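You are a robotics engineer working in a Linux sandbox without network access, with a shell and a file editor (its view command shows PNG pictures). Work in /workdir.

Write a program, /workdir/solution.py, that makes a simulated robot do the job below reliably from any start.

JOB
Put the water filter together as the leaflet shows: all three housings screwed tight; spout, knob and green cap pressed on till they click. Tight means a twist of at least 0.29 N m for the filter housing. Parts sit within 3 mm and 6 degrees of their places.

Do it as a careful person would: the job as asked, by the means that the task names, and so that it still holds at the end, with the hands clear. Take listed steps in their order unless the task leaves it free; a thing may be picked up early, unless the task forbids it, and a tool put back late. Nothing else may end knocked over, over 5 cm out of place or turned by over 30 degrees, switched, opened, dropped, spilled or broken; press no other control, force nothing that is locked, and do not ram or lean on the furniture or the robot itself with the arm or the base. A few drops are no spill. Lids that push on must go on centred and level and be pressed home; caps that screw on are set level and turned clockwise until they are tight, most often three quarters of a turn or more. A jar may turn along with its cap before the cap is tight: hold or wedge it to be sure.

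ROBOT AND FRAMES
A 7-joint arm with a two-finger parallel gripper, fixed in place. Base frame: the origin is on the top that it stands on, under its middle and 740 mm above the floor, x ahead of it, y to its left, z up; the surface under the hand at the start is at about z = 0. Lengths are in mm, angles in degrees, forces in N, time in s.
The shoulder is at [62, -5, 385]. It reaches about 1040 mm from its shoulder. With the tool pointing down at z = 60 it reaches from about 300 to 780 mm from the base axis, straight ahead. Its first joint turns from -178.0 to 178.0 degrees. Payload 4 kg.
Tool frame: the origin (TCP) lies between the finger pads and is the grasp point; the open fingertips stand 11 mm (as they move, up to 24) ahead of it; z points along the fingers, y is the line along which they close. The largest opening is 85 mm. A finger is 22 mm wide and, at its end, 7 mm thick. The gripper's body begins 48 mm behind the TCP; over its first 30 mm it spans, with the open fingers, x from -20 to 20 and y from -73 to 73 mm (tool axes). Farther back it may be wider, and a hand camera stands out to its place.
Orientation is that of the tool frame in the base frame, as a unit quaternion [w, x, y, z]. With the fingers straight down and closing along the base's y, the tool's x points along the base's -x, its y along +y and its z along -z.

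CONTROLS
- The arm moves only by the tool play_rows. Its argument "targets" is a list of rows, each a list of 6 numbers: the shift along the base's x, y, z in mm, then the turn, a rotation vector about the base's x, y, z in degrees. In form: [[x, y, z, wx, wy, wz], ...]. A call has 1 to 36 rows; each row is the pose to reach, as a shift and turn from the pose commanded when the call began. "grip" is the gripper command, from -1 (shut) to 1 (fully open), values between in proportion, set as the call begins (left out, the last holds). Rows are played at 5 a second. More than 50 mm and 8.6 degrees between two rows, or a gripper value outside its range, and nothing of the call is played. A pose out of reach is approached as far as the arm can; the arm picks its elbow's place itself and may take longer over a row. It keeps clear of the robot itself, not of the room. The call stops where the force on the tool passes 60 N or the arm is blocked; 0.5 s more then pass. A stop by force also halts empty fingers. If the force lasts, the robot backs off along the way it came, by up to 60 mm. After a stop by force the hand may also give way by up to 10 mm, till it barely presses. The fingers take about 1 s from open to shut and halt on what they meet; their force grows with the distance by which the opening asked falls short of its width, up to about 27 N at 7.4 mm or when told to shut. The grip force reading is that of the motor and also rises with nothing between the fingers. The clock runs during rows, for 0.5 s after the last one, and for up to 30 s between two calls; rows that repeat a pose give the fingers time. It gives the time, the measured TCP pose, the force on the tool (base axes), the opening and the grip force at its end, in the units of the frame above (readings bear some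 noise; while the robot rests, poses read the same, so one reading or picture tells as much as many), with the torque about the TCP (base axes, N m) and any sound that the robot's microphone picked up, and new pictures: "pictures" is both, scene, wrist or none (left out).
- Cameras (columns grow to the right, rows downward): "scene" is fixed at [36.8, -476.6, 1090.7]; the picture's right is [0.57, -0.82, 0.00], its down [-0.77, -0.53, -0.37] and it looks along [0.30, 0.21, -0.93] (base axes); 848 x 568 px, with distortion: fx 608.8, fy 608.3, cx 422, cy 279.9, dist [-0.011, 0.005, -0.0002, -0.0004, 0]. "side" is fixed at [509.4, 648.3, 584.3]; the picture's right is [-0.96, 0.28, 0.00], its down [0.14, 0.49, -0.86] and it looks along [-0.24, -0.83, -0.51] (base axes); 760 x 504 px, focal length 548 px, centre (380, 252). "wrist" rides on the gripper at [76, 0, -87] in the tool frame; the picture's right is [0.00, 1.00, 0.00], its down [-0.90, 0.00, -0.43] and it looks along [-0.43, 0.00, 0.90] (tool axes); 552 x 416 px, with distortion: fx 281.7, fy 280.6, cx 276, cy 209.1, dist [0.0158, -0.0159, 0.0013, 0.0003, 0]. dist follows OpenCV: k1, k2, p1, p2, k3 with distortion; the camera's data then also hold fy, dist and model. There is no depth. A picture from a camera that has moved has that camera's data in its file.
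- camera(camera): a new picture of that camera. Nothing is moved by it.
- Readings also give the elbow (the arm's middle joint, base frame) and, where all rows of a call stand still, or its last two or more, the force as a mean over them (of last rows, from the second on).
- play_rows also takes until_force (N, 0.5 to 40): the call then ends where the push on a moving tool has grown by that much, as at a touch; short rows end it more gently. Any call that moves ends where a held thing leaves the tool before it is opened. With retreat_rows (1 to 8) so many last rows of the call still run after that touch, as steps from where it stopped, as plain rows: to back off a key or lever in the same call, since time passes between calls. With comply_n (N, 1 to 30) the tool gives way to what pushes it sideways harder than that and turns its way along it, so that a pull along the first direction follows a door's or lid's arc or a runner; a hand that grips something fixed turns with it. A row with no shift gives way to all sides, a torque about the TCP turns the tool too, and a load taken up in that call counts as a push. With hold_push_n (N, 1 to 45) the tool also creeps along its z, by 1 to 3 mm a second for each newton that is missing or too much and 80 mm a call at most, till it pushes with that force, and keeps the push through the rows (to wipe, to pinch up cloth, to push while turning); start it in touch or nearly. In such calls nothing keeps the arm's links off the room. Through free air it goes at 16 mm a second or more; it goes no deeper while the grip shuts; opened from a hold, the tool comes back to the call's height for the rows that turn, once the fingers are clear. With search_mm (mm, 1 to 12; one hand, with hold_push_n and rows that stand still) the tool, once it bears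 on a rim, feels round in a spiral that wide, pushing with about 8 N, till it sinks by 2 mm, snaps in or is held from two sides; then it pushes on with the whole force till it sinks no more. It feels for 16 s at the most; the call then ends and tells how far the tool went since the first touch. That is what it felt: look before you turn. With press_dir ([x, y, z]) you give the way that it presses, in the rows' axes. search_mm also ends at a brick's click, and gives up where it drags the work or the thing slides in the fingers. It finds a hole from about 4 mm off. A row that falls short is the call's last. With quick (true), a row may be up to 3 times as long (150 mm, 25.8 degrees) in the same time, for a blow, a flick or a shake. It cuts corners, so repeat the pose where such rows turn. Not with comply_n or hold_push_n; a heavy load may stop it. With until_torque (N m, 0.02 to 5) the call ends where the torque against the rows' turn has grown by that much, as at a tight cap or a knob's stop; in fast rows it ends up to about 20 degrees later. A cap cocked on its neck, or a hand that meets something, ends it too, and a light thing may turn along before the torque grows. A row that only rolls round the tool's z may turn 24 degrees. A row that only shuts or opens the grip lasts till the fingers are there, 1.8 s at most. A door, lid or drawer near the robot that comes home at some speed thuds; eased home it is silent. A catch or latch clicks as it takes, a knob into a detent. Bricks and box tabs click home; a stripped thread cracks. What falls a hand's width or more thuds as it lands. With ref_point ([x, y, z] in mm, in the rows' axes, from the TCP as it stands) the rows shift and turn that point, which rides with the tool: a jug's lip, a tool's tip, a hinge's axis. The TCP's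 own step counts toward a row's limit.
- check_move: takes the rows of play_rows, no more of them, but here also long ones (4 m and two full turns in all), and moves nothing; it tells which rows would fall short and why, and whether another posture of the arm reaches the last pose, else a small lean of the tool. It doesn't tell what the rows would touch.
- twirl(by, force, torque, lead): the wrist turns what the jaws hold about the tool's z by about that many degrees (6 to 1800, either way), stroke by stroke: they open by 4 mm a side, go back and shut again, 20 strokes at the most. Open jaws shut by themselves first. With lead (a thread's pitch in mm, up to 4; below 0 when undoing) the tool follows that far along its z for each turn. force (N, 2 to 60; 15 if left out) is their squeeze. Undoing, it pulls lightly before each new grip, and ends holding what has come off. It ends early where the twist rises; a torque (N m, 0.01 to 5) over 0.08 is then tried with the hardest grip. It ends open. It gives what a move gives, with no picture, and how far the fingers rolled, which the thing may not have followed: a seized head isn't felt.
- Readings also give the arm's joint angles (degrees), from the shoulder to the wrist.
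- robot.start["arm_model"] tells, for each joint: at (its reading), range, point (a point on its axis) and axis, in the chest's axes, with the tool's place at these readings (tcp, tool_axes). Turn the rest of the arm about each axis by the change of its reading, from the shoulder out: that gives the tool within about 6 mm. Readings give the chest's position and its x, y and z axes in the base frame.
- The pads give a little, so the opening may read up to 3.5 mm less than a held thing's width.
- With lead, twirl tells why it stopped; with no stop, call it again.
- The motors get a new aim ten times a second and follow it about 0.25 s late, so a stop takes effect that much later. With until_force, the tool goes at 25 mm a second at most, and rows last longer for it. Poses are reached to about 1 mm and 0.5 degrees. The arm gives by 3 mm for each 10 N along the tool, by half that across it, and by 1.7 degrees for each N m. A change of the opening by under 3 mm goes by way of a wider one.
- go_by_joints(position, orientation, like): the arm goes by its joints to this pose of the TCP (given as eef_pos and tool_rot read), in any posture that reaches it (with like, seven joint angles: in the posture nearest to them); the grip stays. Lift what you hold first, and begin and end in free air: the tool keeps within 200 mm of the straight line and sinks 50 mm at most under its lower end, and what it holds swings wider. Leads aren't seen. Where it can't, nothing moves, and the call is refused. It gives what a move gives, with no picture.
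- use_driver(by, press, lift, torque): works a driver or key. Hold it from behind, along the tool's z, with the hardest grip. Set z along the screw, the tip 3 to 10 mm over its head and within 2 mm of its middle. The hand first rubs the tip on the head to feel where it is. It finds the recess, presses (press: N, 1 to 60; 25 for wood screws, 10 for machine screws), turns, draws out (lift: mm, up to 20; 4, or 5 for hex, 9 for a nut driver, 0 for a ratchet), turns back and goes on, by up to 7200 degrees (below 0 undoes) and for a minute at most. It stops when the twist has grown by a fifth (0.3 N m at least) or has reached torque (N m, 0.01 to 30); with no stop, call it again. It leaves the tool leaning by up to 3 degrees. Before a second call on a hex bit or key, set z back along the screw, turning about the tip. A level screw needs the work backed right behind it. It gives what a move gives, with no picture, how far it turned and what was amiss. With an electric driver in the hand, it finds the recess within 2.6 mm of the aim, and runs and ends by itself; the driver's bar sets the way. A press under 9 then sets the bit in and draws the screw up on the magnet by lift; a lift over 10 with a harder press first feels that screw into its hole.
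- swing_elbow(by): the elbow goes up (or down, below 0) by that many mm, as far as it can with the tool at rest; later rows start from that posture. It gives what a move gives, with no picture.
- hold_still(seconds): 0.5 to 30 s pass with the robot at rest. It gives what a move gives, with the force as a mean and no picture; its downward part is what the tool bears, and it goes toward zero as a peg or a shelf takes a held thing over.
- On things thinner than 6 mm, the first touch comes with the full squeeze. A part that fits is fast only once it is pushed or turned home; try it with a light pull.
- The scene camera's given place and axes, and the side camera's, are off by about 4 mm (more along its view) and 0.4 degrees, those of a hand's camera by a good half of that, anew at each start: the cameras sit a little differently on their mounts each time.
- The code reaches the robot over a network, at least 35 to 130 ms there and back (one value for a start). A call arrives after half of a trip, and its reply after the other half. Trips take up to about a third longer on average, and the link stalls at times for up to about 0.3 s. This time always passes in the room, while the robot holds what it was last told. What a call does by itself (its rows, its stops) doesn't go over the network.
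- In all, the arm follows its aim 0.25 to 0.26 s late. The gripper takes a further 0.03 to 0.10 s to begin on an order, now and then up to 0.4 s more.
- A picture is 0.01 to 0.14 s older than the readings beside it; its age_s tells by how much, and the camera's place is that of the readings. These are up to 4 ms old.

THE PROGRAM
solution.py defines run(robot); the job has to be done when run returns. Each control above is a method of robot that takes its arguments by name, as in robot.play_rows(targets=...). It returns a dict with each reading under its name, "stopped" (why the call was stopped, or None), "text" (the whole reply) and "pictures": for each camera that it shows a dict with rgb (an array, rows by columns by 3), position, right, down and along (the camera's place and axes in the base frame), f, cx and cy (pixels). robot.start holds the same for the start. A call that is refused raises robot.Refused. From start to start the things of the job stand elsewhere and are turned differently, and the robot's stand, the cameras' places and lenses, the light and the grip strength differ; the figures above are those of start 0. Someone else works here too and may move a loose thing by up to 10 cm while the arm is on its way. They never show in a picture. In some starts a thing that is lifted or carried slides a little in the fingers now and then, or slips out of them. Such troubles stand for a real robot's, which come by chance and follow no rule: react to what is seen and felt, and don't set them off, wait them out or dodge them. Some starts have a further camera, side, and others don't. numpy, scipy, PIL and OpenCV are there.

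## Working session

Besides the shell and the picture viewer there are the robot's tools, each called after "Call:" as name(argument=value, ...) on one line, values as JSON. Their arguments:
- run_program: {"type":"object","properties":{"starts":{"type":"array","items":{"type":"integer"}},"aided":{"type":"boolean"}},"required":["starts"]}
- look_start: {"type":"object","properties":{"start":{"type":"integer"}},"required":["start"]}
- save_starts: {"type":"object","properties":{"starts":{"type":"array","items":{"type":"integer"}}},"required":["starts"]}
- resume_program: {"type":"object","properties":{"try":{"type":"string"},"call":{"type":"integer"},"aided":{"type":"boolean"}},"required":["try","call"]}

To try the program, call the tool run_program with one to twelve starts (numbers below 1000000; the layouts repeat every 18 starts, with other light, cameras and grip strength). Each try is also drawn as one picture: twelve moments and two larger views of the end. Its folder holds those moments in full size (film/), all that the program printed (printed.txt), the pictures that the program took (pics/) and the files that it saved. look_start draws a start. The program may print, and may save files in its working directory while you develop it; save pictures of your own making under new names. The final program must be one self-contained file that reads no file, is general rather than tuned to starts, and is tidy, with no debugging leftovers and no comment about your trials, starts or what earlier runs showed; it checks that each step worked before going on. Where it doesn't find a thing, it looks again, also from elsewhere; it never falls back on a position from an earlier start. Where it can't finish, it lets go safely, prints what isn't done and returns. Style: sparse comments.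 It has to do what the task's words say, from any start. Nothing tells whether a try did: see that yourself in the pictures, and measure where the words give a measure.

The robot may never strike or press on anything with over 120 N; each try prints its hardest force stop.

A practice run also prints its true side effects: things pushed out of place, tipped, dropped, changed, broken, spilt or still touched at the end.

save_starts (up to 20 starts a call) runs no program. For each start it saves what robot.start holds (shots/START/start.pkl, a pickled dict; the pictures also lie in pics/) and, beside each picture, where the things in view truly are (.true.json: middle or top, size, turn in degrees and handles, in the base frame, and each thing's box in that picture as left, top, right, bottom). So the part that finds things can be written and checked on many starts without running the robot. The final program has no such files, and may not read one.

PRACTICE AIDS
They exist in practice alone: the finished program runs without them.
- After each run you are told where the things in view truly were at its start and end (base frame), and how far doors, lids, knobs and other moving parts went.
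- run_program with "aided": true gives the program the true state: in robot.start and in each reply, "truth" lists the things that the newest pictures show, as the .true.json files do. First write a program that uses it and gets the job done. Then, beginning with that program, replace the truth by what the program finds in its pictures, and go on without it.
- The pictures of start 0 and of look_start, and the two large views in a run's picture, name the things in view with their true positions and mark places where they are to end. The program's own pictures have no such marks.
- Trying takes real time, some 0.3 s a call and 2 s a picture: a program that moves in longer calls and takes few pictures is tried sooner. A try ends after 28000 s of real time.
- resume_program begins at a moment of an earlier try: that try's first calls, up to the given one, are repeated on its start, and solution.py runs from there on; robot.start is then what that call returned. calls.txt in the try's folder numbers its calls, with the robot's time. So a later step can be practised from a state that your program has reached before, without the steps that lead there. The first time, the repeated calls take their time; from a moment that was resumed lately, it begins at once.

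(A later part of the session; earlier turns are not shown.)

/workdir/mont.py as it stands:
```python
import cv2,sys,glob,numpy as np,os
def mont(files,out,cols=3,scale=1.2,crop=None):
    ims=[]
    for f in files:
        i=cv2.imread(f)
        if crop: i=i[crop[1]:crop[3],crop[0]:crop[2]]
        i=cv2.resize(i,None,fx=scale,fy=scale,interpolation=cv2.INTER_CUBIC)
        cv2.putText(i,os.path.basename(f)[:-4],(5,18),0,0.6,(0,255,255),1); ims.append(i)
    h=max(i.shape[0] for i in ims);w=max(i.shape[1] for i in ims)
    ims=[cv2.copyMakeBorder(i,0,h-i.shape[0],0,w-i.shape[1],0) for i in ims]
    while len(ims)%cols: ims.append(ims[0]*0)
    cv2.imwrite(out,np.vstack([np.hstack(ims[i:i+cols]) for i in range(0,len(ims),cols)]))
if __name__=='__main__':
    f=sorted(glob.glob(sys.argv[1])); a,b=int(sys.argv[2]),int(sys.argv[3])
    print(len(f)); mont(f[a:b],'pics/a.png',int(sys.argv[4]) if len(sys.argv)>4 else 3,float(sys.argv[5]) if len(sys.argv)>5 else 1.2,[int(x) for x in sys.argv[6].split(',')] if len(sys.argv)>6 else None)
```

Call:
run_program(starts=[0,3,9,12,14,16,20,42], aided=true)

```text
start 0: the program ran to its end; ended at 50 s after 35 calls; force stops 0; side effects: none; picture: runs/010_start0/film.png
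truly, at the start (base frame, mm): water filter base middle [327.0, -219.0, 29.0], turned -87.0 degrees; sealing ring middle [219.0, 226.0, 14.0], turned -90.0 degrees; sediment cartridge middle [332.0, 239.0, 50.0], turned -139.0 degrees; cartridge stopper middle [461.0, 6.0, 9.0], turned 11.0 degrees; sealing ring middle [219.0, 145.0, 14.0], turned -90.0 degrees; carbon cartridge middle [122.0, -190.0, 46.0], turned 59.0 degrees; cartridge stopper middle [308.0, 92.0, 12.0], turned -107.0 degrees; sealing ring middle [219.0, 64.0, 14.0], turned -90.0 degrees; mineral cartridge middle [402.0, 61.0, 50.0], turned 126.0 degrees; cartridge stopper middle [519.0, 61.0, 8.0], turned -2.0 degrees; filter housing middle [308.0, -598.0, 64.0], turned -24.0 degrees; filter housing middle [527.0, -487.0, 60.0], turned 166.0 degrees; filter housing middle [398.0, -596.0, 64.0], turned 167.0 degrees; filter spout middle [305.0, -505.0, 74.0], turned -90.0 degrees; flow knob middle [403.0, -691.0, 10.0], turned 132.0 degrees; vent cap middle [187.0, -577.0, 11.0], turned -133.0 degrees
truly, at the end (base frame, mm): water filter base middle [327.0, -219.0, 29.0], turned -87.0 degrees; sealing ring middle [219.0, 226.0, 14.0], turned -90.0 degrees; sediment cartridge middle [332.0, 239.0, 50.0], turned -139.0 degrees; cartridge stopper middle [461.0, 6.0, 9.0], turned 11.0 degrees; sealing ring middle [219.0, 145.0, 14.0], turned -90.0 degrees; carbon cartridge middle [122.0, -190.0, 46.0], turned 59.0 degrees; cartridge stopper middle [308.0, 92.0, 12.0], turned -107.0 degrees; sealing ring middle [219.0, 64.0, 14.0], turned -90.0 degrees; mineral cartridge middle [402.0, 61.0, 50.0], turned 126.0 degrees; cartridge stopper middle [519.0, 61.0, 8.0], turned -2.0 degrees; filter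 housing middle [308.0, -598.0, 64.0], turned -24.0 degrees; filter housing middle [527.0, -487.0, 60.0], turned 166.0 degrees; filter housing middle [398.0, -596.0, 64.0], turned 167.0 degrees; filter spout middle [305.0, -505.0, 74.0], turned -90.0 degrees; flow knob middle [403.0, -691.0, 10.0], turned 132.0 degrees; vent cap middle [187.0, -577.0, 11.0], turned -133.0 degrees
home 3.8 aim [359.8 -11.8 330. ] err [-0.5 -0.2  0.1] [ 0.2 -0.3 -0. ] F [-0.8, -1.0, 0.7] T [0.02, -0.03, 0.03] gap 85.3 0.1 [  0.   4.   3. 118.  -0.  58. -89.]  
dict_keys(['stopped', 'text', 'taken', 'truth', 'pictures'])
survey 8.2 aim [329.  227.2 348.6] err [0.3 0.1 0.3] [-0.  -0.2  0.1] F [0.6, 0.5, -0.9] T [-0.02, -0.02, 0.01] gap 85.3 0.1 [  48.   16.    1.  100.    8.   73. -140.]  
survey 10.4 aim [329.   27.2 348.6] err [ 0.2 -0.5  0.2] [ 0.2 -0.1  0. ] F [0.1, -0.2, -0.1] T [-0.03, 0.0, -0.02] gap 85.3 0.1 [  24.    1.    5.  118.   12.   65. -114.]  
survey 13.1 aim [ 329.  -162.8  348.6] err [ 0.4 -0.6  0.1] [0.3 0.  0.2] F [0.4, -0.2, 0.5] T [0.01, 0.01, 0.0] gap 85.3 0.0 [-20.   2.   1. 118.  13.  57. -76.]  
survey 15.7 aim [ 329.  -382.8  348.6] err [ 0.  -0.2 -0.1] [ 0.1  0.1 -0.1] F [-0.2, 0.0, 0.2] T [-0.01, 0.0, -0.01] gap 85.3 0.0 [-46.  18.   5.  97.   7.  56. -43.]  
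survey 18.5 aim [ 329.  -602.8  348.6] err [-0.5 -0.1 -0.1] [ 0.2 -0.  -0.1] F [-0.6, 0.3, -0.1] T [-0.01, -0.03, 0.0] gap 85.3 0.0 [-62.  44.   3.  53.   3.  72. -26.]  
knob 22.7 aim [ 330.2 -680.6   92.6] err [-1.  -0.5  0.2] [ 0.   0.1 -0. ] F [0.2, -1.0, 0.3] T [0.01, 0.0, 0.02] gap 85.3 0.1 [-87.  84. -21.  24. -17.  76.  25.]  
spout 28.0 aim [ 263.4 -505.   247.4] err [ 0.3 -0.2  0.1] [-0.1 -0.2  0.1] F [-0.1, -0.2, 0.0] T [0.02, -0.04, 0.03] gap 85.3 0.0 [-79.  38.  -7.  84.  -9.  55.  79.]  
sediment 33.7 aim [332.  195.9 194. ] err [-0.6  0.2  0.1] [ 0.3 -0.1  0.1] F [-0.4, 0.3, 0.2] T [0.02, 0.02, 0.0] gap 85.3 0.1 [ 13.  23. -16. 130. -12.  22.  74.]  
carbon 40.3 aim [  91.5 -220.5  190. ] err [0.  0.6 0.6] [-0.2 -0.   0. ] F [0.0, 0.1, -0.9] T [-0.02, -0.01, 0.02] gap 85.3 0.0 [-98.  20.  -6. 137. -12.  33. 148.]  
base 42.6 aim [ 308.2 -327.9  148.9] err [ 0.   0.4 -0.5] [ 0.1 -0.2 -0. ] F [0.1, -1.0, -0.3] T [0.02, -0.01, 0.03] gap 85.3 0.0 [-65.  39.  -7. 107. -10.  40. 128.]  
base 44.2 aim [ 323.3 -194.1  148.9] err [ 0.3  0.  -0.2] [-0.3 -0.   0.1] F [0.3, 1.5, -0.1] T [-0.01, 0.0, 0.02] gap 85.3 0.0 [-51.  34.  -9. 121.  -6.  34. 139.]  
stopper 46.5 aim [461.  -40.1  97.9] err [ 0.3  0.2 -0.5] [-0.3 -0.   0.2] F [0.7, -0.6, -0.6] T [-0.05, -0.01, 0.02] gap 85.3 0.2 [-22.  44. -11. 113.  -8.  26. 112.]  
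stopper 50.1 aim [428.4 -26.6  97.9] err [ 0.9 -0.  -0.2] [-0.   0.   0.2] F [0.4, 0.0, -0.2] T [0.02, -0.03, 0.01] gap 85.3 0.1 [-24.  41. -15. 128.  -1.   5.  59.]

start 3: the program ran to its end; ended at 45 s after 26 calls; force stops 0; side effects: none; picture: runs/010_start3/film.png
truly, at the start (base frame, mm): water filter base middle [309.0, -108.0, 29.0], turned -137.0 degrees; sealing ring middle [562.0, 252.0, 14.0], turned -135.0 degrees; sediment cartridge middle [517.0, -120.0, 46.0], turned 165.0 degrees; cartridge stopper middle [442.0, 367.0, 8.0], turned 74.0 degrees; sealing ring middle [505.0, 195.0, 14.0], turned -135.0 degrees; carbon cartridge middle [560.0, 18.0, 50.0], turned -121.0 degrees; cartridge stopper middle [796.0, -25.0, 8.0], turned 113.0 degrees; sealing ring middle [448.0, 137.0, 14.0], turned -135.0 degrees; mineral cartridge middle [684.0, -72.0, 46.0], turned 125.0 degrees; cartridge stopper middle [665.0, 148.0, 12.0], turned -100.0 degrees; filter housing middle [12.0, -240.0, 64.0], turned 105.0 degrees; filter housing middle [-35.0, -471.0, 60.0], turned 98.0 degrees; filter housing middle [225.0, -550.0, 60.0], turned -83.0 degrees; filter spout middle [94.0, -303.0, 74.0], turned -133.0 degrees; flow knob middle [150.0, -237.0, 14.0], turned 53.0 degrees; vent cap middle [102.0, -354.0, 11.0], turned -90.0 degrees
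truly, at the end (base frame, mm): water filter base middle [309.0, -108.0, 29.0], turned -137.0 degrees; sealing ring middle [562.0, 252.0, 14.0], turned -135.0 degrees; sediment cartridge middle [517.0, -120.0, 46.0], turned 165.0 degrees; cartridge stopper middle [442.0, 367.0, 8.0], turned 74.0 degrees; sealing ring middle [505.0, 195.0, 14.0], turned -135.0 degrees; carbon cartridge middle [560.0, 18.0, 50.0], turned -121.0 degrees; cartridge stopper middle [796.0, -25.0, 8.0], turned 113.0 degrees; sealing ring middle [448.0, 137.0, 14.0], turned -135.0 degrees; mineral cartridge middle [684.0, -72.0, 46.0], turned 125.0 degrees; cartridge stopper middle [665.0, 148.0, 12.0], turned -100.0 degrees; filter housing middle [12.0, -240.0, 64.0], turned 105.0 degrees; filter housing middle [-35.0, -471.0, 60.0], turned 98.0 degrees; filter housing middle [225.0, -550.0, 60.0], turned -83.0 degrees; filter spout middle [94.0, -303.0, 74.0], turned -133.0 degrees; flow knob middle [150.0, -237.0, 14.0], turned 53.0 degrees; vent cap middle [102.0, -354.0, 11.0], turned -90.0 degrees
home 12.4 aim [357.4  39.7 330. ] err [ 0.2 -0.2 -0.5] [ 0.1  0.2 -0.1] F [-0.3, -0.5, -0.1] T [0.01, -0.03, -0.03] gap 85.2 0.1 [  4.   5.  -4. 117.   0.  58. -90.]  
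dict_keys(['stopped', 'text', 'taken', 'truth', 'pictures'])
survey 18.0 aim [640.9 175.  348.6] err [-0.2  0.3 -0.3] [0.  0.1 0.3] F [0.4, -0.8, 0.0] T [0.01, -0.02, -0.01] gap 85.2 0.1 [  20.   57.    5.   27.    2.  107. -152.]  
survey 21.3 aim [499.5  33.6 348.6] err [-0.3 -0.1  0.3] [ 0.1 -0.  -0.2] F [-0.1, -1.0, -0.1] T [-0.02, 0.01, 0.0] gap 85.2 0.1 [  10.   28.    2.   82.    6.   80. -145.]  
survey 23.3 aim [ 365.1 -100.8  348.6] err [-0.2 -0.5 -0.1] [ 0.3 -0.1 -0.2] F [-0.3, 0.1, 0.6] T [0.02, 0.0, 0.01] gap 85.2 0.1 [  -8.   10.    2.  107.   10.   69. -130.]  
survey 26.0 aim [ 209.6 -256.3  348.6] err [-0.6 -0.1 -0.4] [ 0.  -0.3 -0. ] F [-0.8, 0.4, 0.8] T [0.01, -0.01, -0.02] gap 85.2 0.0 [-38.   1.  10. 118.  13.  60. -94.]  
survey 28.9 aim [  54.  -411.9  348.6] err [-0.4 -0.3 -0.5] [ 0.  -0.1 -0.1] F [-0.4, -0.2, 0.1] T [0.0, -0.01, 0.02] gap 85.2 0.0 [-83.  12.   1. 105.  11.  56. -56.]  
knob 32.2 aim [ 189.4 -214.3  114.9] err [ 0.4 -0.2 -0.6] [0.  0.  0.1] F [0.3, 0.2, 0.1] T [-0.02, 0.01, -0.04] gap 85.2 0.1 [ -30.   36.   20.  142.   -0.    7. -103.]  
spout 34.5 aim [ 123.4 -273.6  247.4] err [0.2 0.  0.3] [-0.  -0.2 -0.2] F [0.3, 0.9, 0.0] T [0.02, -0.06, 0.02] gap 85.2 0.1 [-60.   8.   6. 134.  18.  34. -85.]  
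sediment 37.9 aim [547.5 -89.5 190. ] err [-0.   0.8 -0.1] [0.1 0.1 0. ] F [-0.2, 0.4, -0.1] T [-0.01, -0.02, 0.01] gap 85.2 0.1 [  -1.   44.    6.   85.    6.   59. -132.]  
carbon 39.5 aim [590.5  48.5 194. ] err [0.5 0.3 0.3] [-0.   0.1  0.1] F [-0.2, 0.6, -0.9] T [-0.04, 0.05, 0.0] gap 85.2 0.1 [  12.   49.    6.   73.    3.   68. -144.]  
base 42.8 aim [ 301.3 -144.1  148.9] err [-0.2  0.2  0.1] [-0.1 -0.1  0.2] F [0.7, 0.1, 0.5] T [0.02, 0.02, -0.03] gap 85.2 0.1 [ -16.   31.    9.  128.    6.   30. -146.]  
base 44.5 aim [399.2 -37.7 148.9] err [ 0.   0.1 -0.6] [-0.1  0.1  0.1] F [-0.2, -0.2, 0.1] T [0.03, -0.03, 0.02] gap 85.2 0.2 [   3.   36.    6.  116.    5.   39. -153.]

start 9: the program ran to its end; ended at 50 s after 29 calls; force stops 0; side effects: none; picture: runs/010_start9/film.png
truly, at the start (base frame, mm): water filter base middle [310.0, -31.0, 29.0], turned 58.0 degrees; sealing ring middle [219.0, 376.0, 14.0], turned -90.0 degrees; sediment cartridge middle [596.0, 335.0, 46.0], turned -51.0 degrees; cartridge stopper middle [382.0, 186.0, 12.0], turned -18.0 degrees; sealing ring middle [219.0, 295.0, 14.0], turned -90.0 degrees; carbon cartridge middle [368.0, 339.0, 50.0], turned -13.0 degrees; cartridge stopper middle [445.0, 204.0, 12.0], turned -57.0 degrees; sealing ring middle [219.0, 214.0, 14.0], turned -90.0 degrees; mineral cartridge middle [294.0, 326.0, 50.0], turned 98.0 degrees; cartridge stopper middle [443.0, 372.0, 12.0], turned 94.0 degrees; filter housing middle [422.0, -277.0, 64.0], turned -102.0 degrees; filter housing middle [214.0, -297.0, 64.0], turned 57.0 degrees; filter housing middle [358.0, -373.0, 64.0], turned 94.0 degrees; filter spout middle [300.0, -330.0, 74.0], turned -90.0 degrees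; flow knob middle [247.0, -373.0, 14.0], turned -139.0 degrees; vent cap middle [74.0, -254.0, 7.0], turned -47.0 degrees
truly, at the end (base frame, mm): water filter base middle [310.0, -31.0, 29.0], turned 58.0 degrees; sealing ring middle [219.0, 376.0, 14.0], turned -90.0 degrees; sediment cartridge middle [596.0, 335.0, 46.0], turned -51.0 degrees; cartridge stopper middle [382.0, 186.0, 12.0], turned -18.0 degrees; sealing ring middle [219.0, 295.0, 14.0], turned -90.0 degrees; carbon cartridge middle [368.0, 339.0, 50.0], turned -13.0 degrees; cartridge stopper middle [445.0, 204.0, 12.0], turned -57.0 degrees; sealing ring middle [219.0, 214.0, 14.0], turned -90.0 degrees; mineral cartridge middle [294.0, 326.0, 50.0], turned 98.0 degrees; cartridge stopper middle [443.0, 372.0, 12.0], turned 94.0 degrees; filter housing middle [422.0, -277.0, 64.0], turned -102.0 degrees; filter housing middle [214.0, -297.0, 64.0], turned 57.0 degrees; filter housing middle [358.0, -373.0, 64.0], turned 94.0 degrees; filter spout middle [300.0, -330.0, 74.0], turned -90.0 degrees; flow knob middle [247.0, -373.0, 14.0], turned -139.0 degrees; vent cap middle [74.0, -254.0, 7.0], turned -47.0 degrees
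home 3.0 aim [ 303.1 -175.8  330. ] err [-0.3  0.   0.3] [-0.2  0.2 -0.2] F [1.0, -0.8, -0.5] T [0.01, 0.02, 0.04] gap 85.0 0.1 [-30.   4.   6. 117.  -0.  58. -90.]  
dict_keys(['stopped', 'text', 'taken', 'truth', 'pictures'])
survey 9.5 aim [329.  377.2 348.6] err [-0.4 -0.2  0.1] [0.1 0.1 0.2] F [-0.1, -0.1, 0.2] T [0.01, 0.0, -0.02] gap 85.0 0.0 [  59.   31.    0.   76.    6.   83. -150.]  
survey 11.9 aim [329.  177.2 348.6] err [ 0.1 -0.5  0.4] [ 0.1 -0.1 -0.2] F [0.4, 0.3, 0.3] T [0.01, 0.03, 0.02] gap 85.0 0.0 [  45.   11.    4.  106.    9.   70. -135.]  
survey 14.3 aim [329.  -12.8 348.6] err [ 0.  -0.9  0.3] [ 0.2  0.1 -0.1] F [-0.2, -0.1, -0.2] T [0.03, 0.0, 0.02] gap 85.0 0.0 [  22.   -0.   12.  120.   13.   64. -106.]  
survey 17.6 aim [ 329.  -232.8  348.6] err [-0.6 -0.8 -0.6] [ 0.1  0.1 -0. ] F [-0.1, -0.9, 0.0] T [0.01, 0.0, -0.02] gap 85.0 0.1 [-26.   6.   7. 113.  11.  55. -63.]  
survey 20.2 aim [ 329.  -452.8  348.6] err [ 0.2 -0.4  0.1] [0.1 0.1 0.1] F [-0.4, 0.6, 0.7] T [0.03, -0.01, 0.01] gap 85.0 0.2 [-52.  25.   5.  86.   5.  59. -36.]  
knob 28.6 aim [ 207.6 -395.7  114.9] err [ 0.3 -0.5 -0.4] [0.1 0.1 0.1] F [-0.5, 0.2, -0.1] T [0.02, 0.03, 0.02] gap 85.0 0.0 [-86.  44. -12. 108.  -6.  33. 112.]  
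spout 30.5 aim [ 264.  -350.8  247.4] err [0.2 0.3 0.3] [-0.   0.  -0.1] F [0.4, 0.3, 0.1] T [-0.04, -0.01, 0.02] gap 85.0 0.0 [-74.  26.  -7. 107. -12.  49. 106.]  
sediment 40.6 aim [565.5 304.5 190. ] err [ 0.5 -0.1 -0.1] [-0.2  0.1 -0.2] F [-0.4, -0.6, 0.3] T [0.0, -0.01, -0.01] gap 85.0 0.1 [27. 43. -4. 86. -0. 39. 15.]  
carbon 43.0 aim [356.8 297.3 194. ] err [-0.1  0.7  1. ] [-0.2 -0.3 -0.1] F [-1.0, 0.0, -0.6] T [0.0, -0.04, -0.02] gap 85.0 0.1 [ 34.  28.  -8. 119.  -6.  24.  40.]  
base 47.0 aim [335.4 -15.1 148.9] err [-0.1  0.3 -0.3] [ 0.1  0.1 -0.2] F [0.0, 0.2, 0.0] T [0.02, 0.0, -0.02] gap 85.0 0.1 [-34.  30. -22. 138.  -5.  14.  94.]  
base 49.5 aim [ 250.4 -129.4  148.9] err [ 0.1 -0.  -0.2] [ 0.1 -0.1  0.2] F [0.7, -0.1, 0.4] T [-0.03, 0.01, 0.03] gap 85.0 0.0 [-66.  29. -21. 143.  -7.  14. 114.]

start 12: the program ran to its end; ended at 39 s after 27 calls; force stops 0; side effects: none; picture: runs/010_start12/film.png
truly, at the start (base frame, mm): water filter base middle [361.0, -124.0, 29.0], turned -92.0 degrees; sealing ring middle [219.0, 276.0, 14.0], turned -90.0 degrees; sediment cartridge middle [561.0, 141.0, 46.0], turned -110.0 degrees; cartridge stopper middle [131.0, 344.0, 8.0], turned -107.0 degrees; sealing ring middle [219.0, 195.0, 14.0], turned -90.0 degrees; carbon cartridge middle [152.0, 18.0, 46.0], turned -135.0 degrees; cartridge stopper middle [335.0, 230.0, 12.0], turned 171.0 degrees; sealing ring middle [219.0, 114.0, 14.0], turned -90.0 degrees; mineral cartridge middle [428.0, 223.0, 50.0], turned 82.0 degrees; cartridge stopper middle [296.0, 303.0, 12.0], turned -138.0 degrees; filter housing middle [434.0, -633.0, 60.0], turned 158.0 degrees; filter housing middle [279.0, -674.0, 60.0], turned 116.0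 degrees; filter housing middle [211.0, -441.0, 64.0], turned 95.0 degrees; filter spout middle [305.0, -455.0, 74.0], turned -90.0 degrees; flow knob middle [411.0, -507.0, 14.0], turned -111.0 degrees; vent cap middle [245.0, -314.0, 7.0], turned -120.0 degrees
truly, at the end (base frame, mm): water filter base middle [361.0, -124.0, 29.0], turned -92.0 degrees; sealing ring middle [219.0, 276.0, 14.0], turned -90.0 degrees; sediment cartridge middle [561.0, 141.0, 46.0], turned -110.0 degrees; cartridge stopper middle [131.0, 344.0, 8.0], turned -107.0 degrees; sealing ring middle [219.0, 195.0, 14.0], turned -90.0 degrees; carbon cartridge middle [152.0, 18.0, 46.0], turned -135.0 degrees; cartridge stopper middle [335.0, 230.0, 12.0], turned 171.0 degrees; sealing ring middle [219.0, 114.0, 14.0], turned -90.0 degrees; mineral cartridge middle [428.0, 223.0, 50.0], turned 82.0 degrees; cartridge stopper middle [296.0, 303.0, 12.0], turned -138.0 degrees; filter housing middle [434.0, -633.0, 60.0], turned 158.0 degrees; filter housing middle [279.0, -674.0, 60.0], turned 116.0 degrees; filter housing middle [211.0, -441.0, 64.0], turned 95.0 degrees; filter spout middle [305.0, -455.0, 74.0], turned -90.0 degrees; flow knob middle [411.0, -507.0, 14.0], turned -111.0 degrees; vent cap middle [245.0, -314.0, 7.0], turned -120.0 degrees
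home 3.5 aim [351.9 -69.4 330. ] err [-0.3 -0.  -0.2] [-0.1 -0.1  0. ] F [-0.7, -0.7, -0.1] T [0.02, -0.05, -0.02] gap 85.1 0.0 [-11.   4.   3. 118.  -0.  58. -90.]  
dict_keys(['stopped', 'text', 'taken', 'truth', 'pictures'])
survey 8.8 aim [329.  277.2 348.6] err [-0.5  0.   0.3] [-0.1  0.3  0.1] F [0.4, -0.3, -0.1] T [0.04, 0.01, 0.0] gap 85.1 0.0 [  53.   20.    1.   93.    7.   76. -143.]  
survey 10.8 aim [329.   77.2 348.6] err [ 0.3 -0.3 -0.4] [0.2 0.2 0.1] F [0.3, -0.4, 0.3] T [0.03, -0.02, 0.0] gap 85.1 0.1 [  31.    4.    4.  115.   11.   67. -122.]  
survey 13.7 aim [ 329.  -112.8  348.6] err [-0.2 -0.3 -0.1] [ 0.2 -0.3  0.1] F [-0.3, 0.8, 0.3] T [0.03, 0.02, 0.02] gap 85.1 0.0 [ 10.  -1.  21. 120.  14.  59. -86.]  
survey 16.9 aim [ 329.  -332.8  348.6] err [-0.6 -0.5 -0. ] [-0.1  0.1  0.2] F [0.9, -0.9, -0.2] T [0.04, -0.02, -0.02] gap 85.1 0.0 [-41.  14.   5. 103.   9.  55. -48.]  
survey 19.4 aim [ 329.  -552.8  348.6] err [ 0.  -0.2 -0.4] [0.1 0.1 0.1] F [-0.3, -0.2, -1.3] T [0.01, 0.0, 0.02] gap 85.1 0.0 [-60.  37.   2.  66.   5.  66. -30.]  
knob 21.9 aim [ 422.8 -463.1  114.9] err [ 0.4  0.4 -0.5] [ 0.2  0.3 -0.1] F [0.5, -0.2, -1.0] T [-0.02, 0.0, 0.04] gap 85.1 0.0 [-41.  52.   9.  83.   5.  38. -62.]  
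spout 23.8 aim [ 325.8 -419.   247.4] err [0.1 0.3 0.3] [ 0.1 -0.   0.1] F [0.8, 0.6, 0.9] T [0.02, 0.04, -0.02] gap 85.1 0.1 [-45.  32.   9.  96.   8.  48. -73.]  
sediment 28.5 aim [517.9 141.  190. ] err [-0.3  0.6 -0.4] [-0.1 -0.1  0.1] F [0.4, 0.0, 0.1] T [-0.02, 0.0, -0.02] gap 85.1 0.1 [ 23.  32.   4. 110.   4.  26. -22.]  
carbon 33.9 aim [173.1  80.  181.4] err [-0.1  0.   0.2] [ 0.1  0.2 -0.2] F [-0.6, 0.4, -0.2] T [0.02, 0.01, 0.01] gap 85.1 0.1 [  50.   24.    4.  141.    7.   38. -110.]  
base 37.1 aim [ 358.6 -148.9  148.9] err [ 0.3 -0.3  0.2] [ 0.1 -0.1  0. ] F [0.4, 0.5, 0.0] T [-0.01, -0.02, -0.03] gap 85.1 0.0 [ -2.  30.  18. 132.   8.  15. -80.]  
base 39.3 aim [351.8 -10.6 148.9] err [-0.3  0.1  0.2] [-0.1 -0.2 -0. ] F [-0.2, 0.4, -0.3] T [0.02, -0.01, 0.01] gap 85.1 0.0 [ 26.  29.  20. 138.  11.  14. -94.]

start 14: the program ran to its end; ended at 59 s after 31 calls; force stops 0; side effects: none; picture: runs/010_start14/film.png
truly, at the start (base frame, mm): water filter base middle [331.0, 352.0, 29.0], turned 90.0 degrees; sealing ring middle [219.0, 776.0, 14.0], turned -90.0 degrees; sediment cartridge middle [386.0, 678.0, 50.0], turned 176.0 degrees; cartridge stopper middle [278.0, 620.0, 12.0], turned 13.0 degrees; sealing ring middle [219.0, 695.0, 14.0], turned -90.0 degrees; carbon cartridge middle [445.0, 345.0, 46.0], turned 179.0 degrees; cartridge stopper middle [456.0, 561.0, 9.0], turned 97.0 degrees; sealing ring middle [219.0, 614.0, 14.0], turned -90.0 degrees; mineral cartridge middle [561.0, 685.0, 46.0], turned 20.0 degrees; cartridge stopper middle [414.0, 607.0, 12.0], turned -79.0 degrees; filter housing middle [460.0, 55.0, 64.0], turned -98.0 degrees; filter housing middle [283.0, -96.0, 64.0], turned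 91.0 degrees; filter housing middle [467.0, -23.0, 64.0], turned 80.0 degrees; filter spout middle [332.0, 9.0, 74.0], turned -98.0 degrees; flow knob middle [363.0, -80.0, 14.0], turned -27.0 degrees; vent cap middle [223.0, 358.0, 7.0], turned 78.0 degrees
truly, at the end (base frame, mm): water filter base middle [331.0, 352.0, 29.0], turned 90.0 degrees; sealing ring middle [219.0, 776.0, 14.0], turned -90.0 degrees; sediment cartridge middle [386.0, 678.0, 50.0], turned 176.0 degrees; cartridge stopper middle [278.0, 620.0, 12.0], turned 13.0 degrees; sealing ring middle [219.0, 695.0, 14.0], turned -90.0 degrees; carbon cartridge middle [445.0, 345.0, 46.0], turned 179.0 degrees; cartridge stopper middle [456.0, 561.0, 9.0], turned 97.0 degrees; sealing ring middle [219.0, 614.0, 14.0], turned -90.0 degrees; mineral cartridge middle [561.0, 685.0, 46.0], turned 20.0 degrees; cartridge stopper middle [414.0, 607.0, 12.0], turned -79.0 degrees; filter housing middle [460.0, 55.0, 64.0], turned -98.0 degrees; filter housing middle [283.0, -96.0, 64.0], turned 91.0 degrees; filter housing middle [467.0, -23.0, 64.0], turned 80.0 degrees; filter spout middle [332.0, 9.0, 74.0], turned -98.0 degrees; flow knob middle [363.0, -80.0, 14.0], turned -27.0 degrees; vent cap middle [223.0, 358.0, 7.0], turned 78.0 degrees
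home 11.6 aim [252.6 230.  330. ] err [-0.4 -0.3 -0.2] [-0.  -0.1  0.1] F [0.0, -0.3, 0.3] T [0.0, -0.01, 0.02] gap 85.0 0.1 [ 52.   4.   3. 117.  -0.  58. -90.]  
dict_keys(['stopped', 'text', 'taken', 'truth', 'pictures'])
survey 18.5 aim [329.  635.2 332.5] err [ 0.5 -0.  -0.3] [0.2 0.1 0. ] F [-0.1, -0.1, 0.0] T [0.02, 0.03, 0.01] gap 85.0 0.1 [57. 41. -9. 67. -7. 50. 30.]  
survey 20.1 aim [329.  512.8 348.6] err [ 0.1 -0.2  0.4] [0.3 0.1 0.2] F [0.9, 0.1, 0.1] T [0.01, -0.02, 0.04] gap 85.0 0.2 [56. 32. -5. 75. -4. 63. 32.]  
survey 22.3 aim [329.  322.8 348.6] err [ 0.3 -0.4 -0.2] [ 0.   0.  -0.1] F [0.6, 0.6, -0.3] T [-0.06, 0.05, -0.01] gap 85.0 0.1 [ 42.  13.  -2. 104. -10.  55.  51.]  
survey 25.1 aim [329.  102.8 348.6] err [-0.3 -0.   0.2] [-0.2 -0.3  0.1] F [0.0, -0.4, 0.2] T [-0.01, -0.01, 0.0] gap 85.0 0.0 [ 17.  -1.   9. 120. -14.  60.  89.]  
survey 28.3 aim [ 329.  -117.2  348.6] err [ 0.2 -0.6  0.4] [-0.1 -0.1 -0. ] F [0.0, 0.7, 0.4] T [0.03, -0.01, 0.01] gap 85.0 0.1 [-32.   7.   3. 112. -11.  68. 129.]  
knob 30.9 aim [ 385.7 -119.4  114.9] err [-0.  -0.   0.2] [ 0.1  0.3 -0.2] F [-0.6, 1.5, 0.0] T [-0.01, 0.01, -0.02] gap 85.0 0.0 [-30.  41.  -6. 116.  -5.  34. 150.]  
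spout 32.8 aim [361.4 -20.4 247.4] err [-0.5  0.3  0.5] [-0.1 -0.3  0.2] F [0.2, -0.2, 0.1] T [-0.03, -0.04, 0.01] gap 85.0 0.1 [-14.  19.  -4. 118.  -7.  52. 150.]  
sediment 41.2 aim [407.6 640.6 194. ] err [-0.4  0.1 -0.4] [-0.3 -0.   0. ] F [-0.4, 0.1, -0.7] T [0.0, -0.01, 0.01] gap 85.0 0.2 [56. 68. -6. 32. -5. 75. 63.]  
carbon 44.4 aim [475.5 314.5 190. ] err [-0.  -0.3  0.2] [ 0.3  0.2 -0.1] F [-0.5, 0.8, 0.6] T [-0.01, -0.01, -0.01] gap 85.0 0.1 [ 25.  44.  -9.  85.  -7.  54. 108.]  
base 46.1 aim [362.8 390.2 148.9] err [-0.4  0.1 -0.1] [-0.  -0.1 -0. ] F [1.0, -0.1, 0.2] T [0.01, 0.0, -0.02] gap 85.0 0.1 [ 39.  44.  -8.  97. -10.  40.  97.]  
base 47.8 aim [362.8 250.2 148.9] err [-0.1 -1.   0.1] [ 0.1  0.  -0.1] F [0.2, 0.7, -0.5] T [0.01, -0.03, -0.01] gap 85.0 0.1 [ 23.  37. -10. 114. -10.  33. 112.]  
stopper 52.1 aim [456.  514.9  97.9] err [-0.5 -0.2  0.1] [ 0.  -0.2 -0. ] F [0.4, -0.3, 0.3] T [0.0, 0.01, -0.04] gap 85.0 0.1 [45. 59. -7. 72. -3. 40. 44.]  
stopper 58.5 aim [409.9 561.   97.9] err [-0.   0.6 -0.6] [-0.   0.2  0.2] F [-0.1, -0.2, -0.7] T [0.03, 0.0, 0.01] gap 85.0 0.1 [ 66.  62.   8.  63.   5.  50. -66.]

start 16: the program ran to its end; ended at 59 s after 29 calls; force stops 0; side effects: none; picture: runs/010_start16/film.png
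truly, at the start (base frame, mm): water filter base middle [508.0, 12.0, 29.0], turned -142.0 degrees; sealing ring middle [704.0, 393.0, 14.0], turned -135.0 degrees; sediment cartridge middle [875.0, 162.0, 46.0], turned -176.0 degrees; cartridge stopper middle [653.0, 229.0, 12.0], turned 0.0 degrees; sealing ring middle [646.0, 336.0, 14.0], turned -135.0 degrees; carbon cartridge middle [726.0, 289.0, 50.0], turned 21.0 degrees; cartridge stopper middle [605.0, 485.0, 8.0], turned 95.0 degrees; sealing ring middle [589.0, 279.0, 14.0], turned -135.0 degrees; mineral cartridge middle [804.0, 217.0, 50.0], turned -60.0 degrees; cartridge stopper middle [371.0, 210.0, 8.0], turned 118.0 degrees; filter housing middle [378.0, -223.0, 64.0], turned -135.0 degrees; filter housing middle [410.0, -471.0, 60.0], turned -140.0 degrees; filter housing middle [77.0, -307.0, 60.0], turned 111.0 degrees; filter spout middle [247.0, -184.0, 74.0], turned -135.0 degrees; flow knob middle [337.0, -153.0, 14.0], turned 165.0 degrees; vent cap middle [380.0, 84.0, 7.0], turned 43.0 degrees
truly, at the end (base frame, mm): water filter base middle [508.0, 12.0, 29.0], turned -142.0 degrees; sealing ring middle [704.0, 393.0, 14.0], turned -135.0 degrees; sediment cartridge middle [875.0, 162.0, 46.0], turned -176.0 degrees; cartridge stopper middle [653.0, 229.0, 12.0], turned 0.0 degrees; sealing ring middle [646.0, 336.0, 14.0], turned -135.0 degrees; carbon cartridge middle [726.0, 289.0, 50.0], turned 21.0 degrees; cartridge stopper middle [605.0, 485.0, 8.0], turned 95.0 degrees; sealing ring middle [589.0, 279.0, 14.0], turned -135.0 degrees; mineral cartridge middle [804.0, 217.0, 50.0], turned -60.0 degrees; cartridge stopper middle [371.0, 210.0, 8.0], turned 118.0 degrees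; filter housing middle [378.0, -223.0, 64.0], turned -135.0 degrees; filter housing middle [410.0, -471.0, 60.0], turned -140.0 degrees; filter housing middle [77.0, -307.0, 60.0], turned 111.0 degrees; filter spout middle [247.0, -184.0, 74.0], turned -135.0 degrees; flow knob middle [337.0, -153.0, 14.0], turned 165.0 degrees; vent cap middle [380.0, 84.0, 7.0], turned 43.0 degrees
home 11.5 aim [234.3 244.2 330. ] err [0.3 0.6 0. ] [ 0.1 -0.   0.2] F [0.0, -0.8, -0.2] T [-0.01, 0.0, -0.02] gap 84.9 0.0 [ 58.   4.   4. 117.  -0.  58. -89.]  
dict_keys(['stopped', 'text', 'taken', 'truth', 'pictures'])
survey 18.9 aim [736.7 270.8 348.6] err [-0.3  0.3 -0. ] [-0.1 -0.1 -0.2] F [-0.8, -1.5, -0.1] T [0.01, -0.05, -0.02] gap 84.9 0.0 [19. 59. -3. 23. -2. 88. 24.]  
survey 22.4 aim [595.3 129.4 348.6] err [ 0.1 -0.3  0.1] [0.2 0.  0.1] F [0.2, -0.6, 0.9] T [-0.02, 0.01, -0.01] gap 84.9 0.1 [ 7. 28. -4. 81. -6. 61. 37.]  
survey 24.4 aim [460.9  -5.  348.6] err [ 0.1 -0.1 -0.2] [-0.2 -0.1  0.2] F [0.0, 0.0, 0.6] T [-0.02, 0.0, 0.02] gap 84.9 0.1 [-11.  11.  -3. 107. -11.  55.  58.]  
survey 27.2 aim [ 305.4 -160.5  348.6] err [-0.4 -0.1  0.6] [ 0.  -0.  -0.1] F [1.0, 0.0, -0.1] T [0.03, -0.01, -0.01] gap 84.9 0.0 [-36.   1.  11. 118. -14.  62.  98.]  
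survey 30.2 aim [ 149.8 -316.1  348.6] err [-0.4  0.4 -0.1] [-0.2 -0.   0.2] F [-0.6, -0.5, 0.1] T [0.0, 0.0, 0.0] gap 84.9 0.0 [-83.  12.  -0. 106. -10.  70. 132.]  
knob 42.6 aim [ 337.  -107.6  114.9] err [-0.4  0.4 -0.1] [0.2 0.4 0.2] F [-0.6, 0.3, 0.5] T [0.0, 0.01, -0.01] gap 84.9 0.1 [  6.  36.  20. 138.  -1.   6. -78.]  
spout 45.0 aim [ 257.8 -143.8  247.4] err [-0.4  0.   0.4] [-0.2 -0.2 -0. ] F [0.8, 0.7, 0.4] T [0.03, -0.01, -0.05] gap 84.9 0.1 [-16.   6.   5. 138.  20.  36. -99.]  
sediment 50.8 aim [800.6 162.  176.6] err [ 0.2  0.3 -0.4] [ 0.   0.3 -0.2] F [-0.4, -0.8, -0.3] T [0.01, -0.01, -0.01] gap 84.9 0.1 [ 17.  58.   6.  61.   3.  38. -17.]  
carbon 52.4 aim [684.3 277.8 194. ] err [-0.4  0.8 -0.6] [-0.2  0.  -0.1] F [0.2, -0.7, -0.4] T [-0.01, -0.01, -0.01] gap 84.9 0.1 [ 25.  54.   1.  63.   1.  52. -11.]  
base 57.3 aim [430.3   7.9 148.9] err [ 0.1 -0.1 -0.2] [-0.1 -0.1  0.2] F [0.3, -0.2, 0.1] T [0.01, -0.02, -0.03] gap 84.9 0.0 [ 23.  32.  17. 126.   6.  18. -75.]  
base 59.0 aim [531.3  86.9 148.9] err [-0.3  0.3 -0.6] [-0.2 -0.1 -0.1] F [0.1, 0.4, 0.6] T [0.03, -0.03, 0.01] gap 84.9 0.0 [ 25.  40.  11. 106.   7.  29. -68.]

start 20: the program ran to its end; ended at 53 s after 28 calls; force stops 0; side effects: none; picture: runs/010_start20/film.png
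truly, at the start (base frame, mm): water filter base middle [322.0, 131.0, 29.0], turned -95.0 degrees; sealing ring middle [219.0, 576.0, 14.0], turned -90.0 degrees; sediment cartridge middle [519.0, 492.0, 46.0], turned -57.0 degrees; cartridge stopper middle [540.0, 420.0, 8.0], turned -16.0 degrees; sealing ring middle [219.0, 495.0, 14.0], turned -90.0 degrees; carbon cartridge middle [404.0, 501.0, 50.0], turned -132.0 degrees; cartridge stopper middle [455.0, 215.0, 8.0], turned 155.0 degrees; sealing ring middle [219.0, 414.0, 14.0], turned -90.0 degrees; mineral cartridge middle [406.0, 589.0, 50.0], turned 123.0 degrees; cartridge stopper middle [70.0, 610.0, 8.0], turned -160.0 degrees; filter housing middle [372.0, -178.0, 64.0], turned 8.0 degrees; filter housing middle [540.0, -116.0, 60.0], turned -126.0 degrees; filter housing middle [383.0, -98.0, 64.0], turned -91.0 degrees; filter spout middle [305.0, -155.0, 74.0], turned -90.0 degrees; flow knob middle [257.0, -175.0, 14.0], turned -123.0 degrees; vent cap middle [252.0, -231.0, 11.0], turned -124.0 degrees
truly, at the end (base frame, mm): water filter base middle [322.0, 131.0, 29.0], turned -95.0 degrees; sealing ring middle [219.0, 576.0, 14.0], turned -90.0 degrees; sediment cartridge middle [519.0, 492.0, 46.0], turned -57.0 degrees; cartridge stopper middle [540.0, 420.0, 8.0], turned -16.0 degrees; sealing ring middle [219.0, 495.0, 14.0], turned -90.0 degrees; carbon cartridge middle [404.0, 501.0, 50.0], turned -132.0 degrees; cartridge stopper middle [455.0, 215.0, 8.0], turned 155.0 degrees; sealing ring middle [219.0, 414.0, 14.0], turned -90.0 degrees; mineral cartridge middle [406.0, 589.0, 50.0], turned 123.0 degrees; cartridge stopper middle [70.0, 610.0, 8.0], turned -160.0 degrees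; filter housing middle [372.0, -178.0, 64.0], turned 8.0 degrees; filter housing middle [540.0, -116.0, 60.0], turned -126.0 degrees; filter housing middle [383.0, -98.0, 64.0], turned -91.0 degrees; filter spout middle [305.0, -155.0, 74.0], turned -90.0 degrees; flow knob middle [257.0, -175.0, 14.0], turned -123.0 degrees; vent cap middle [252.0, -231.0, 11.0], turned -124.0 degrees
home 11.6 aim [255.7 227.4 330. ] err [-0.3 -0.2  0. ] [ 0.   0.1 -0. ] F [0.0, 0.1, 0.7] T [0.02, 0.04, 0.0] gap 85.1 0.1 [ 54.   4.   5. 117.  -1.  58. -89.]  
dict_keys(['stopped', 'text', 'taken', 'truth', 'pictures'])
survey 18.7 aim [329.  512.8 348.6] err [-0.4 -0.  -0.6] [-0.2  0.1 -0.1] F [-0.7, -0.8, 0.4] T [0.02, 0.01, -0.01] gap 85.1 0.1 [56. 32. -5. 75. -4. 63. 31.]  
survey 21.0 aim [329.  312.8 348.6] err [ 0.  -0.7  0.7] [ 0.3 -0.1 -0.2] F [-0.6, 0.7, 0.4] T [0.0, 0.02, 0.02] gap 85.1 0.1 [ 40.  12.  -4. 106. -10.  54.  52.]  
survey 23.6 aim [329.  122.8 348.6] err [-0.3 -0.  -0.6] [-0.2 -0.1 -0. ] F [0.1, -0.9, 0.5] T [-0.01, -0.05, 0.01] gap 85.1 0.1 [ 19.  -0.   6. 120. -14.  59.  85.]  
survey 26.7 aim [329.  -97.2 348.6] err [ 0.3  0.3 -0.1] [-0.2  0.1  0.1] F [1.0, -0.3, 0.3] T [-0.02, -0.02, -0.01] gap 85.1 0.0 [-29.   5.   2. 114. -11.  68. 126.]  
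survey 28.8 aim [ 329.  -317.2  348.6] err [-0.1 -0.4 -0.4] [-0.1  0.2  0.2] F [-1.1, -1.3, -0.6] T [-0.02, 0.0, 0.02] gap 85.1 0.1 [-56.  25.  -2.  87.  -6.  78. 146.]  
knob 32.5 aim [ 245.2 -218.9  114.9] err [ 0.2 -0.1 -0.1] [ 0.2  0.  -0. ] F [0.9, -1.3, 0.5] T [0.03, 0.03, -0.01] gap 85.1 0.0 [-66.  37. -10. 129.  -8.  23. 141.]  
spout 34.6 aim [ 284.2 -191.   247.4] err [ 0.4 -0.3  0.4] [-0.1  0.  -0. ] F [0.2, -1.0, 0.4] T [0.03, 0.03, -0.01] gap 85.1 0.1 [-57.  15.  -5. 124. -14.  45. 122.]  
sediment 45.6 aim [540.6 454.6 190. ] err [ 0.  -0.1  0.2] [-0.1 -0.1  0. ] F [0.4, -0.3, 0.0] T [0.01, -0.01, 0.01] gap 85.1 0.1 [35. 58. -7. 53. -6. 67. 83.]  
carbon 47.2 aim [434.5 470.5 194. ] err [-0.   0.1 -0.1] [-0.1  0.1 -0. ] F [0.0, 0.3, 0.4] T [-0.02, -0.01, 0.03] gap 85.1 0.1 [42. 51. -7. 69. -8. 60. 93.]  
base 50.7 aim [347.7  29.4 148.9] err [-0.5 -0.3  0.1] [0.3 0.1 0.1] F [0.0, -0.2, 0.1] T [0.01, -0.03, -0.02] gap 85.1 0.0 [-11.  32. -10. 127.  -6.  30. 142.]  
base 52.7 aim [359.9 168.9 148.9] err [-0.   0.7 -0.6] [-0.1  0.1 -0. ] F [-0.2, 0.2, -0.4] T [0.0, 0.01, 0.03] gap 85.1 0.1 [ 11.  34. -12. 121.  -8.  31. 121.]

start 42: the program ran to its end; ended at 53 s after 30 calls; force stops 0; side effects: none; picture: runs/010_start42/film.png
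truly, at the start (base frame, mm): water filter base middle [277.0, 265.0, 29.0], turned 90.0 degrees; sealing ring middle [219.0, 676.0, 14.0], turned -90.0 degrees; sediment cartridge middle [390.0, 519.0, 50.0], turned -171.0 degrees; cartridge stopper middle [534.0, 634.0, 8.0], turned 105.0 degrees; sealing ring middle [219.0, 595.0, 14.0], turned -90.0 degrees; carbon cartridge middle [426.0, 281.0, 46.0], turned 163.0 degrees; cartridge stopper middle [375.0, 628.0, 12.0], turned 34.0 degrees; sealing ring middle [219.0, 514.0, 14.0], turned -90.0 degrees; mineral cartridge middle [13.0, 666.0, 46.0], turned 7.0 degrees; cartridge stopper middle [434.0, 578.0, 12.0], turned -71.0 degrees; filter housing middle [411.0, -25.0, 64.0], turned -171.0 degrees; filter housing middle [223.0, -172.0, 64.0], turned -102.0 degrees; filter housing middle [263.0, -255.0, 60.0], turned -11.0 degrees; filter spout middle [321.0, -79.0, 74.0], turned -88.0 degrees; flow knob middle [399.0, 81.0, 10.0], turned 175.0 degrees; vent cap middle [431.0, -132.0, 11.0], turned 44.0 degrees
truly, at the end (base frame, mm): water filter base middle [277.0, 265.0, 29.0], turned 90.0 degrees; sealing ring middle [219.0, 676.0, 14.0], turned -90.0 degrees; sediment cartridge middle [390.0, 519.0, 50.0], turned -171.0 degrees; cartridge stopper middle [534.0, 634.0, 8.0], turned 105.0 degrees; sealing ring middle [219.0, 595.0, 14.0], turned -90.0 degrees; carbon cartridge middle [426.0, 281.0, 46.0], turned 163.0 degrees; cartridge stopper middle [375.0, 628.0, 12.0], turned 34.0 degrees; sealing ring middle [219.0, 514.0, 14.0], turned -90.0 degrees; mineral cartridge middle [13.0, 666.0, 46.0], turned 7.0 degrees; cartridge stopper middle [434.0, 578.0, 12.0], turned -71.0 degrees; filter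 housing middle [411.0, -25.0, 64.0], turned -171.0 degrees; filter housing middle [223.0, -172.0, 64.0], turned -102.0 degrees; filter housing middle [263.0, -255.0, 60.0], turned -11.0 degrees; filter spout middle [321.0, -79.0, 74.0], turned -88.0 degrees; flow knob middle [399.0, 81.0, 10.0], turned 175.0 degrees; vent cap middle [431.0, -132.0, 11.0], turned 44.0 degrees
home 12.9 aim [353.4  62.7 330. ] err [ 0.2 -0.4  0.4] [ 0.2  0.  -0.1] F [0.3, -0.4, -0.7] T [-0.01, 0.0, 0.02] gap 85.1 0.1 [  7.   4.  -5. 117.   0.  58. -90.]  
dict_keys(['stopped', 'text', 'taken', 'truth', 'pictures'])
survey 21.4 aim [329.  612.8 348.6] err [ 0.1  0.2 -0.3] [0.1 0.1 0.1] F [0.0, -1.2, 0.4] T [-0.02, 0.03, 0.03] gap 85.1 0.1 [62. 45. -4. 50. -3. 74. 26.]  
survey 24.2 aim [329.  412.8 348.6] err [ 0.2  0.2 -0.1] [0.2 0.2 0. ] F [0.5, 0.0, -0.8] T [-0.03, 0.0, -0.01] gap 85.1 0.0 [48. 21. -5. 92. -6. 57. 40.]  
survey 26.6 aim [329.  222.8 348.6] err [ 0.5 -0.4 -0.2] [ 0.  0. -0.] F [0.2, -0.3, -0.4] T [0.0, 0.01, 0.0] gap 85.1 0.0 [ 28.   5.  -2. 114. -12.  56.  66.]  
survey 29.7 aim [329.    2.8 348.6] err [-0.4 -0.  -0.1] [-0.1  0.1 -0.2] F [0.4, 0.8, -0.9] T [0.01, -0.04, 0.0] gap 85.1 0.1 [  3.  -0.  16. 120. -13.  64. 109.]  
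survey 33.0 aim [ 329.  -217.2  348.6] err [-0.6 -0.1 -0.2] [-0.3  0.2  0.1] F [1.3, -0.7, 0.5] T [-0.01, -0.01, -0.01] gap 85.1 0.0 [-47.  15.  -1. 102.  -8.  72. 139.]  
knob 37.3 aim [410.8  37.1 110.9] err [ 0.3 -0.3 -0.5] [ 0.2  0.  -0.1] F [0.3, -0.1, 0.2] T [-0.02, 0.0, -0.01] gap 85.1 0.1 [-14.  40. -13. 121.  -8.  23. 116.]  
spout 40.5 aim [ 321.  -120.6  247.4] err [-0.1 -0.2 -0. ] [-0.1  0.  -0.3] F [0.3, 0.8, 0.2] T [-0.01, 0.01, -0.02] gap 85.1 0.1 [-40.  16.  -5. 123. -11.  48. 133.]  
sediment 46.2 aim [411.6 481.6 194. ] err [-0.2  0.4 -0.3] [-0.1 -0.  -0.2] F [0.9, 0.5, -1.0] T [0.03, 0.0, -0.03] gap 85.1 0.0 [44. 48. -7. 76. -8. 53. 76.]  
carbon 48.5 aim [447.6 243.6 190. ] err [ 0.2 -0.7 -0.2] [ 0.2 -0.  -0.4] F [-0.3, 0.3, -0.1] T [0.0, 0.03, -0.01] gap 85.1 0.1 [ 16.  37. -11. 101.  -8.  43. 100.]  
base 50.3 aim [308.8 303.2 148.9] err [-1.   0.3  0.3] [-0.3 -0.1  0.3] F [-0.6, 0.2, -0.2] T [-0.06, -0.09, 0.0] gap 85.1 0.0 [ 31.  36. -15. 116.  -6.  29.  98.]  
base 52.4 aim [308.8 163.2 148.9] err [-0.1 -0.3 -0.5] [0.1 0.1 0.1] F [0.2, -0.3, -0.5] T [0.0, -0.02, 0.0] gap 85.1 0.1 [ 11.  32. -14. 130.  -9.  24. 120.]
```

```bash
cd /workdir; ls runs
```

```text
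002_start7
003_start0
004_start1
005_start5
006_start5
007_start5
008_start5
009_start5
010_start0
010_start12
010_start14
010_start16
010_start20
010_start3
010_start42
010_start9
```

```bash
cd /workdir; python3 - <<'E'
from mont import mont
import glob
F=[]
for s,idx in ((0,(3,6,7)),(3,(3,6,7)),(14,(3,6,7)),(42,(3,6,7))):
    f=sorted(glob.glob(f'runs/010_start{s}/pics/*wrist.png'))
    F+=[f[i] for i in (2,5,7)]
mont(F,'pics/a.png',3,1.0)
E
```

```text
(no output)
```

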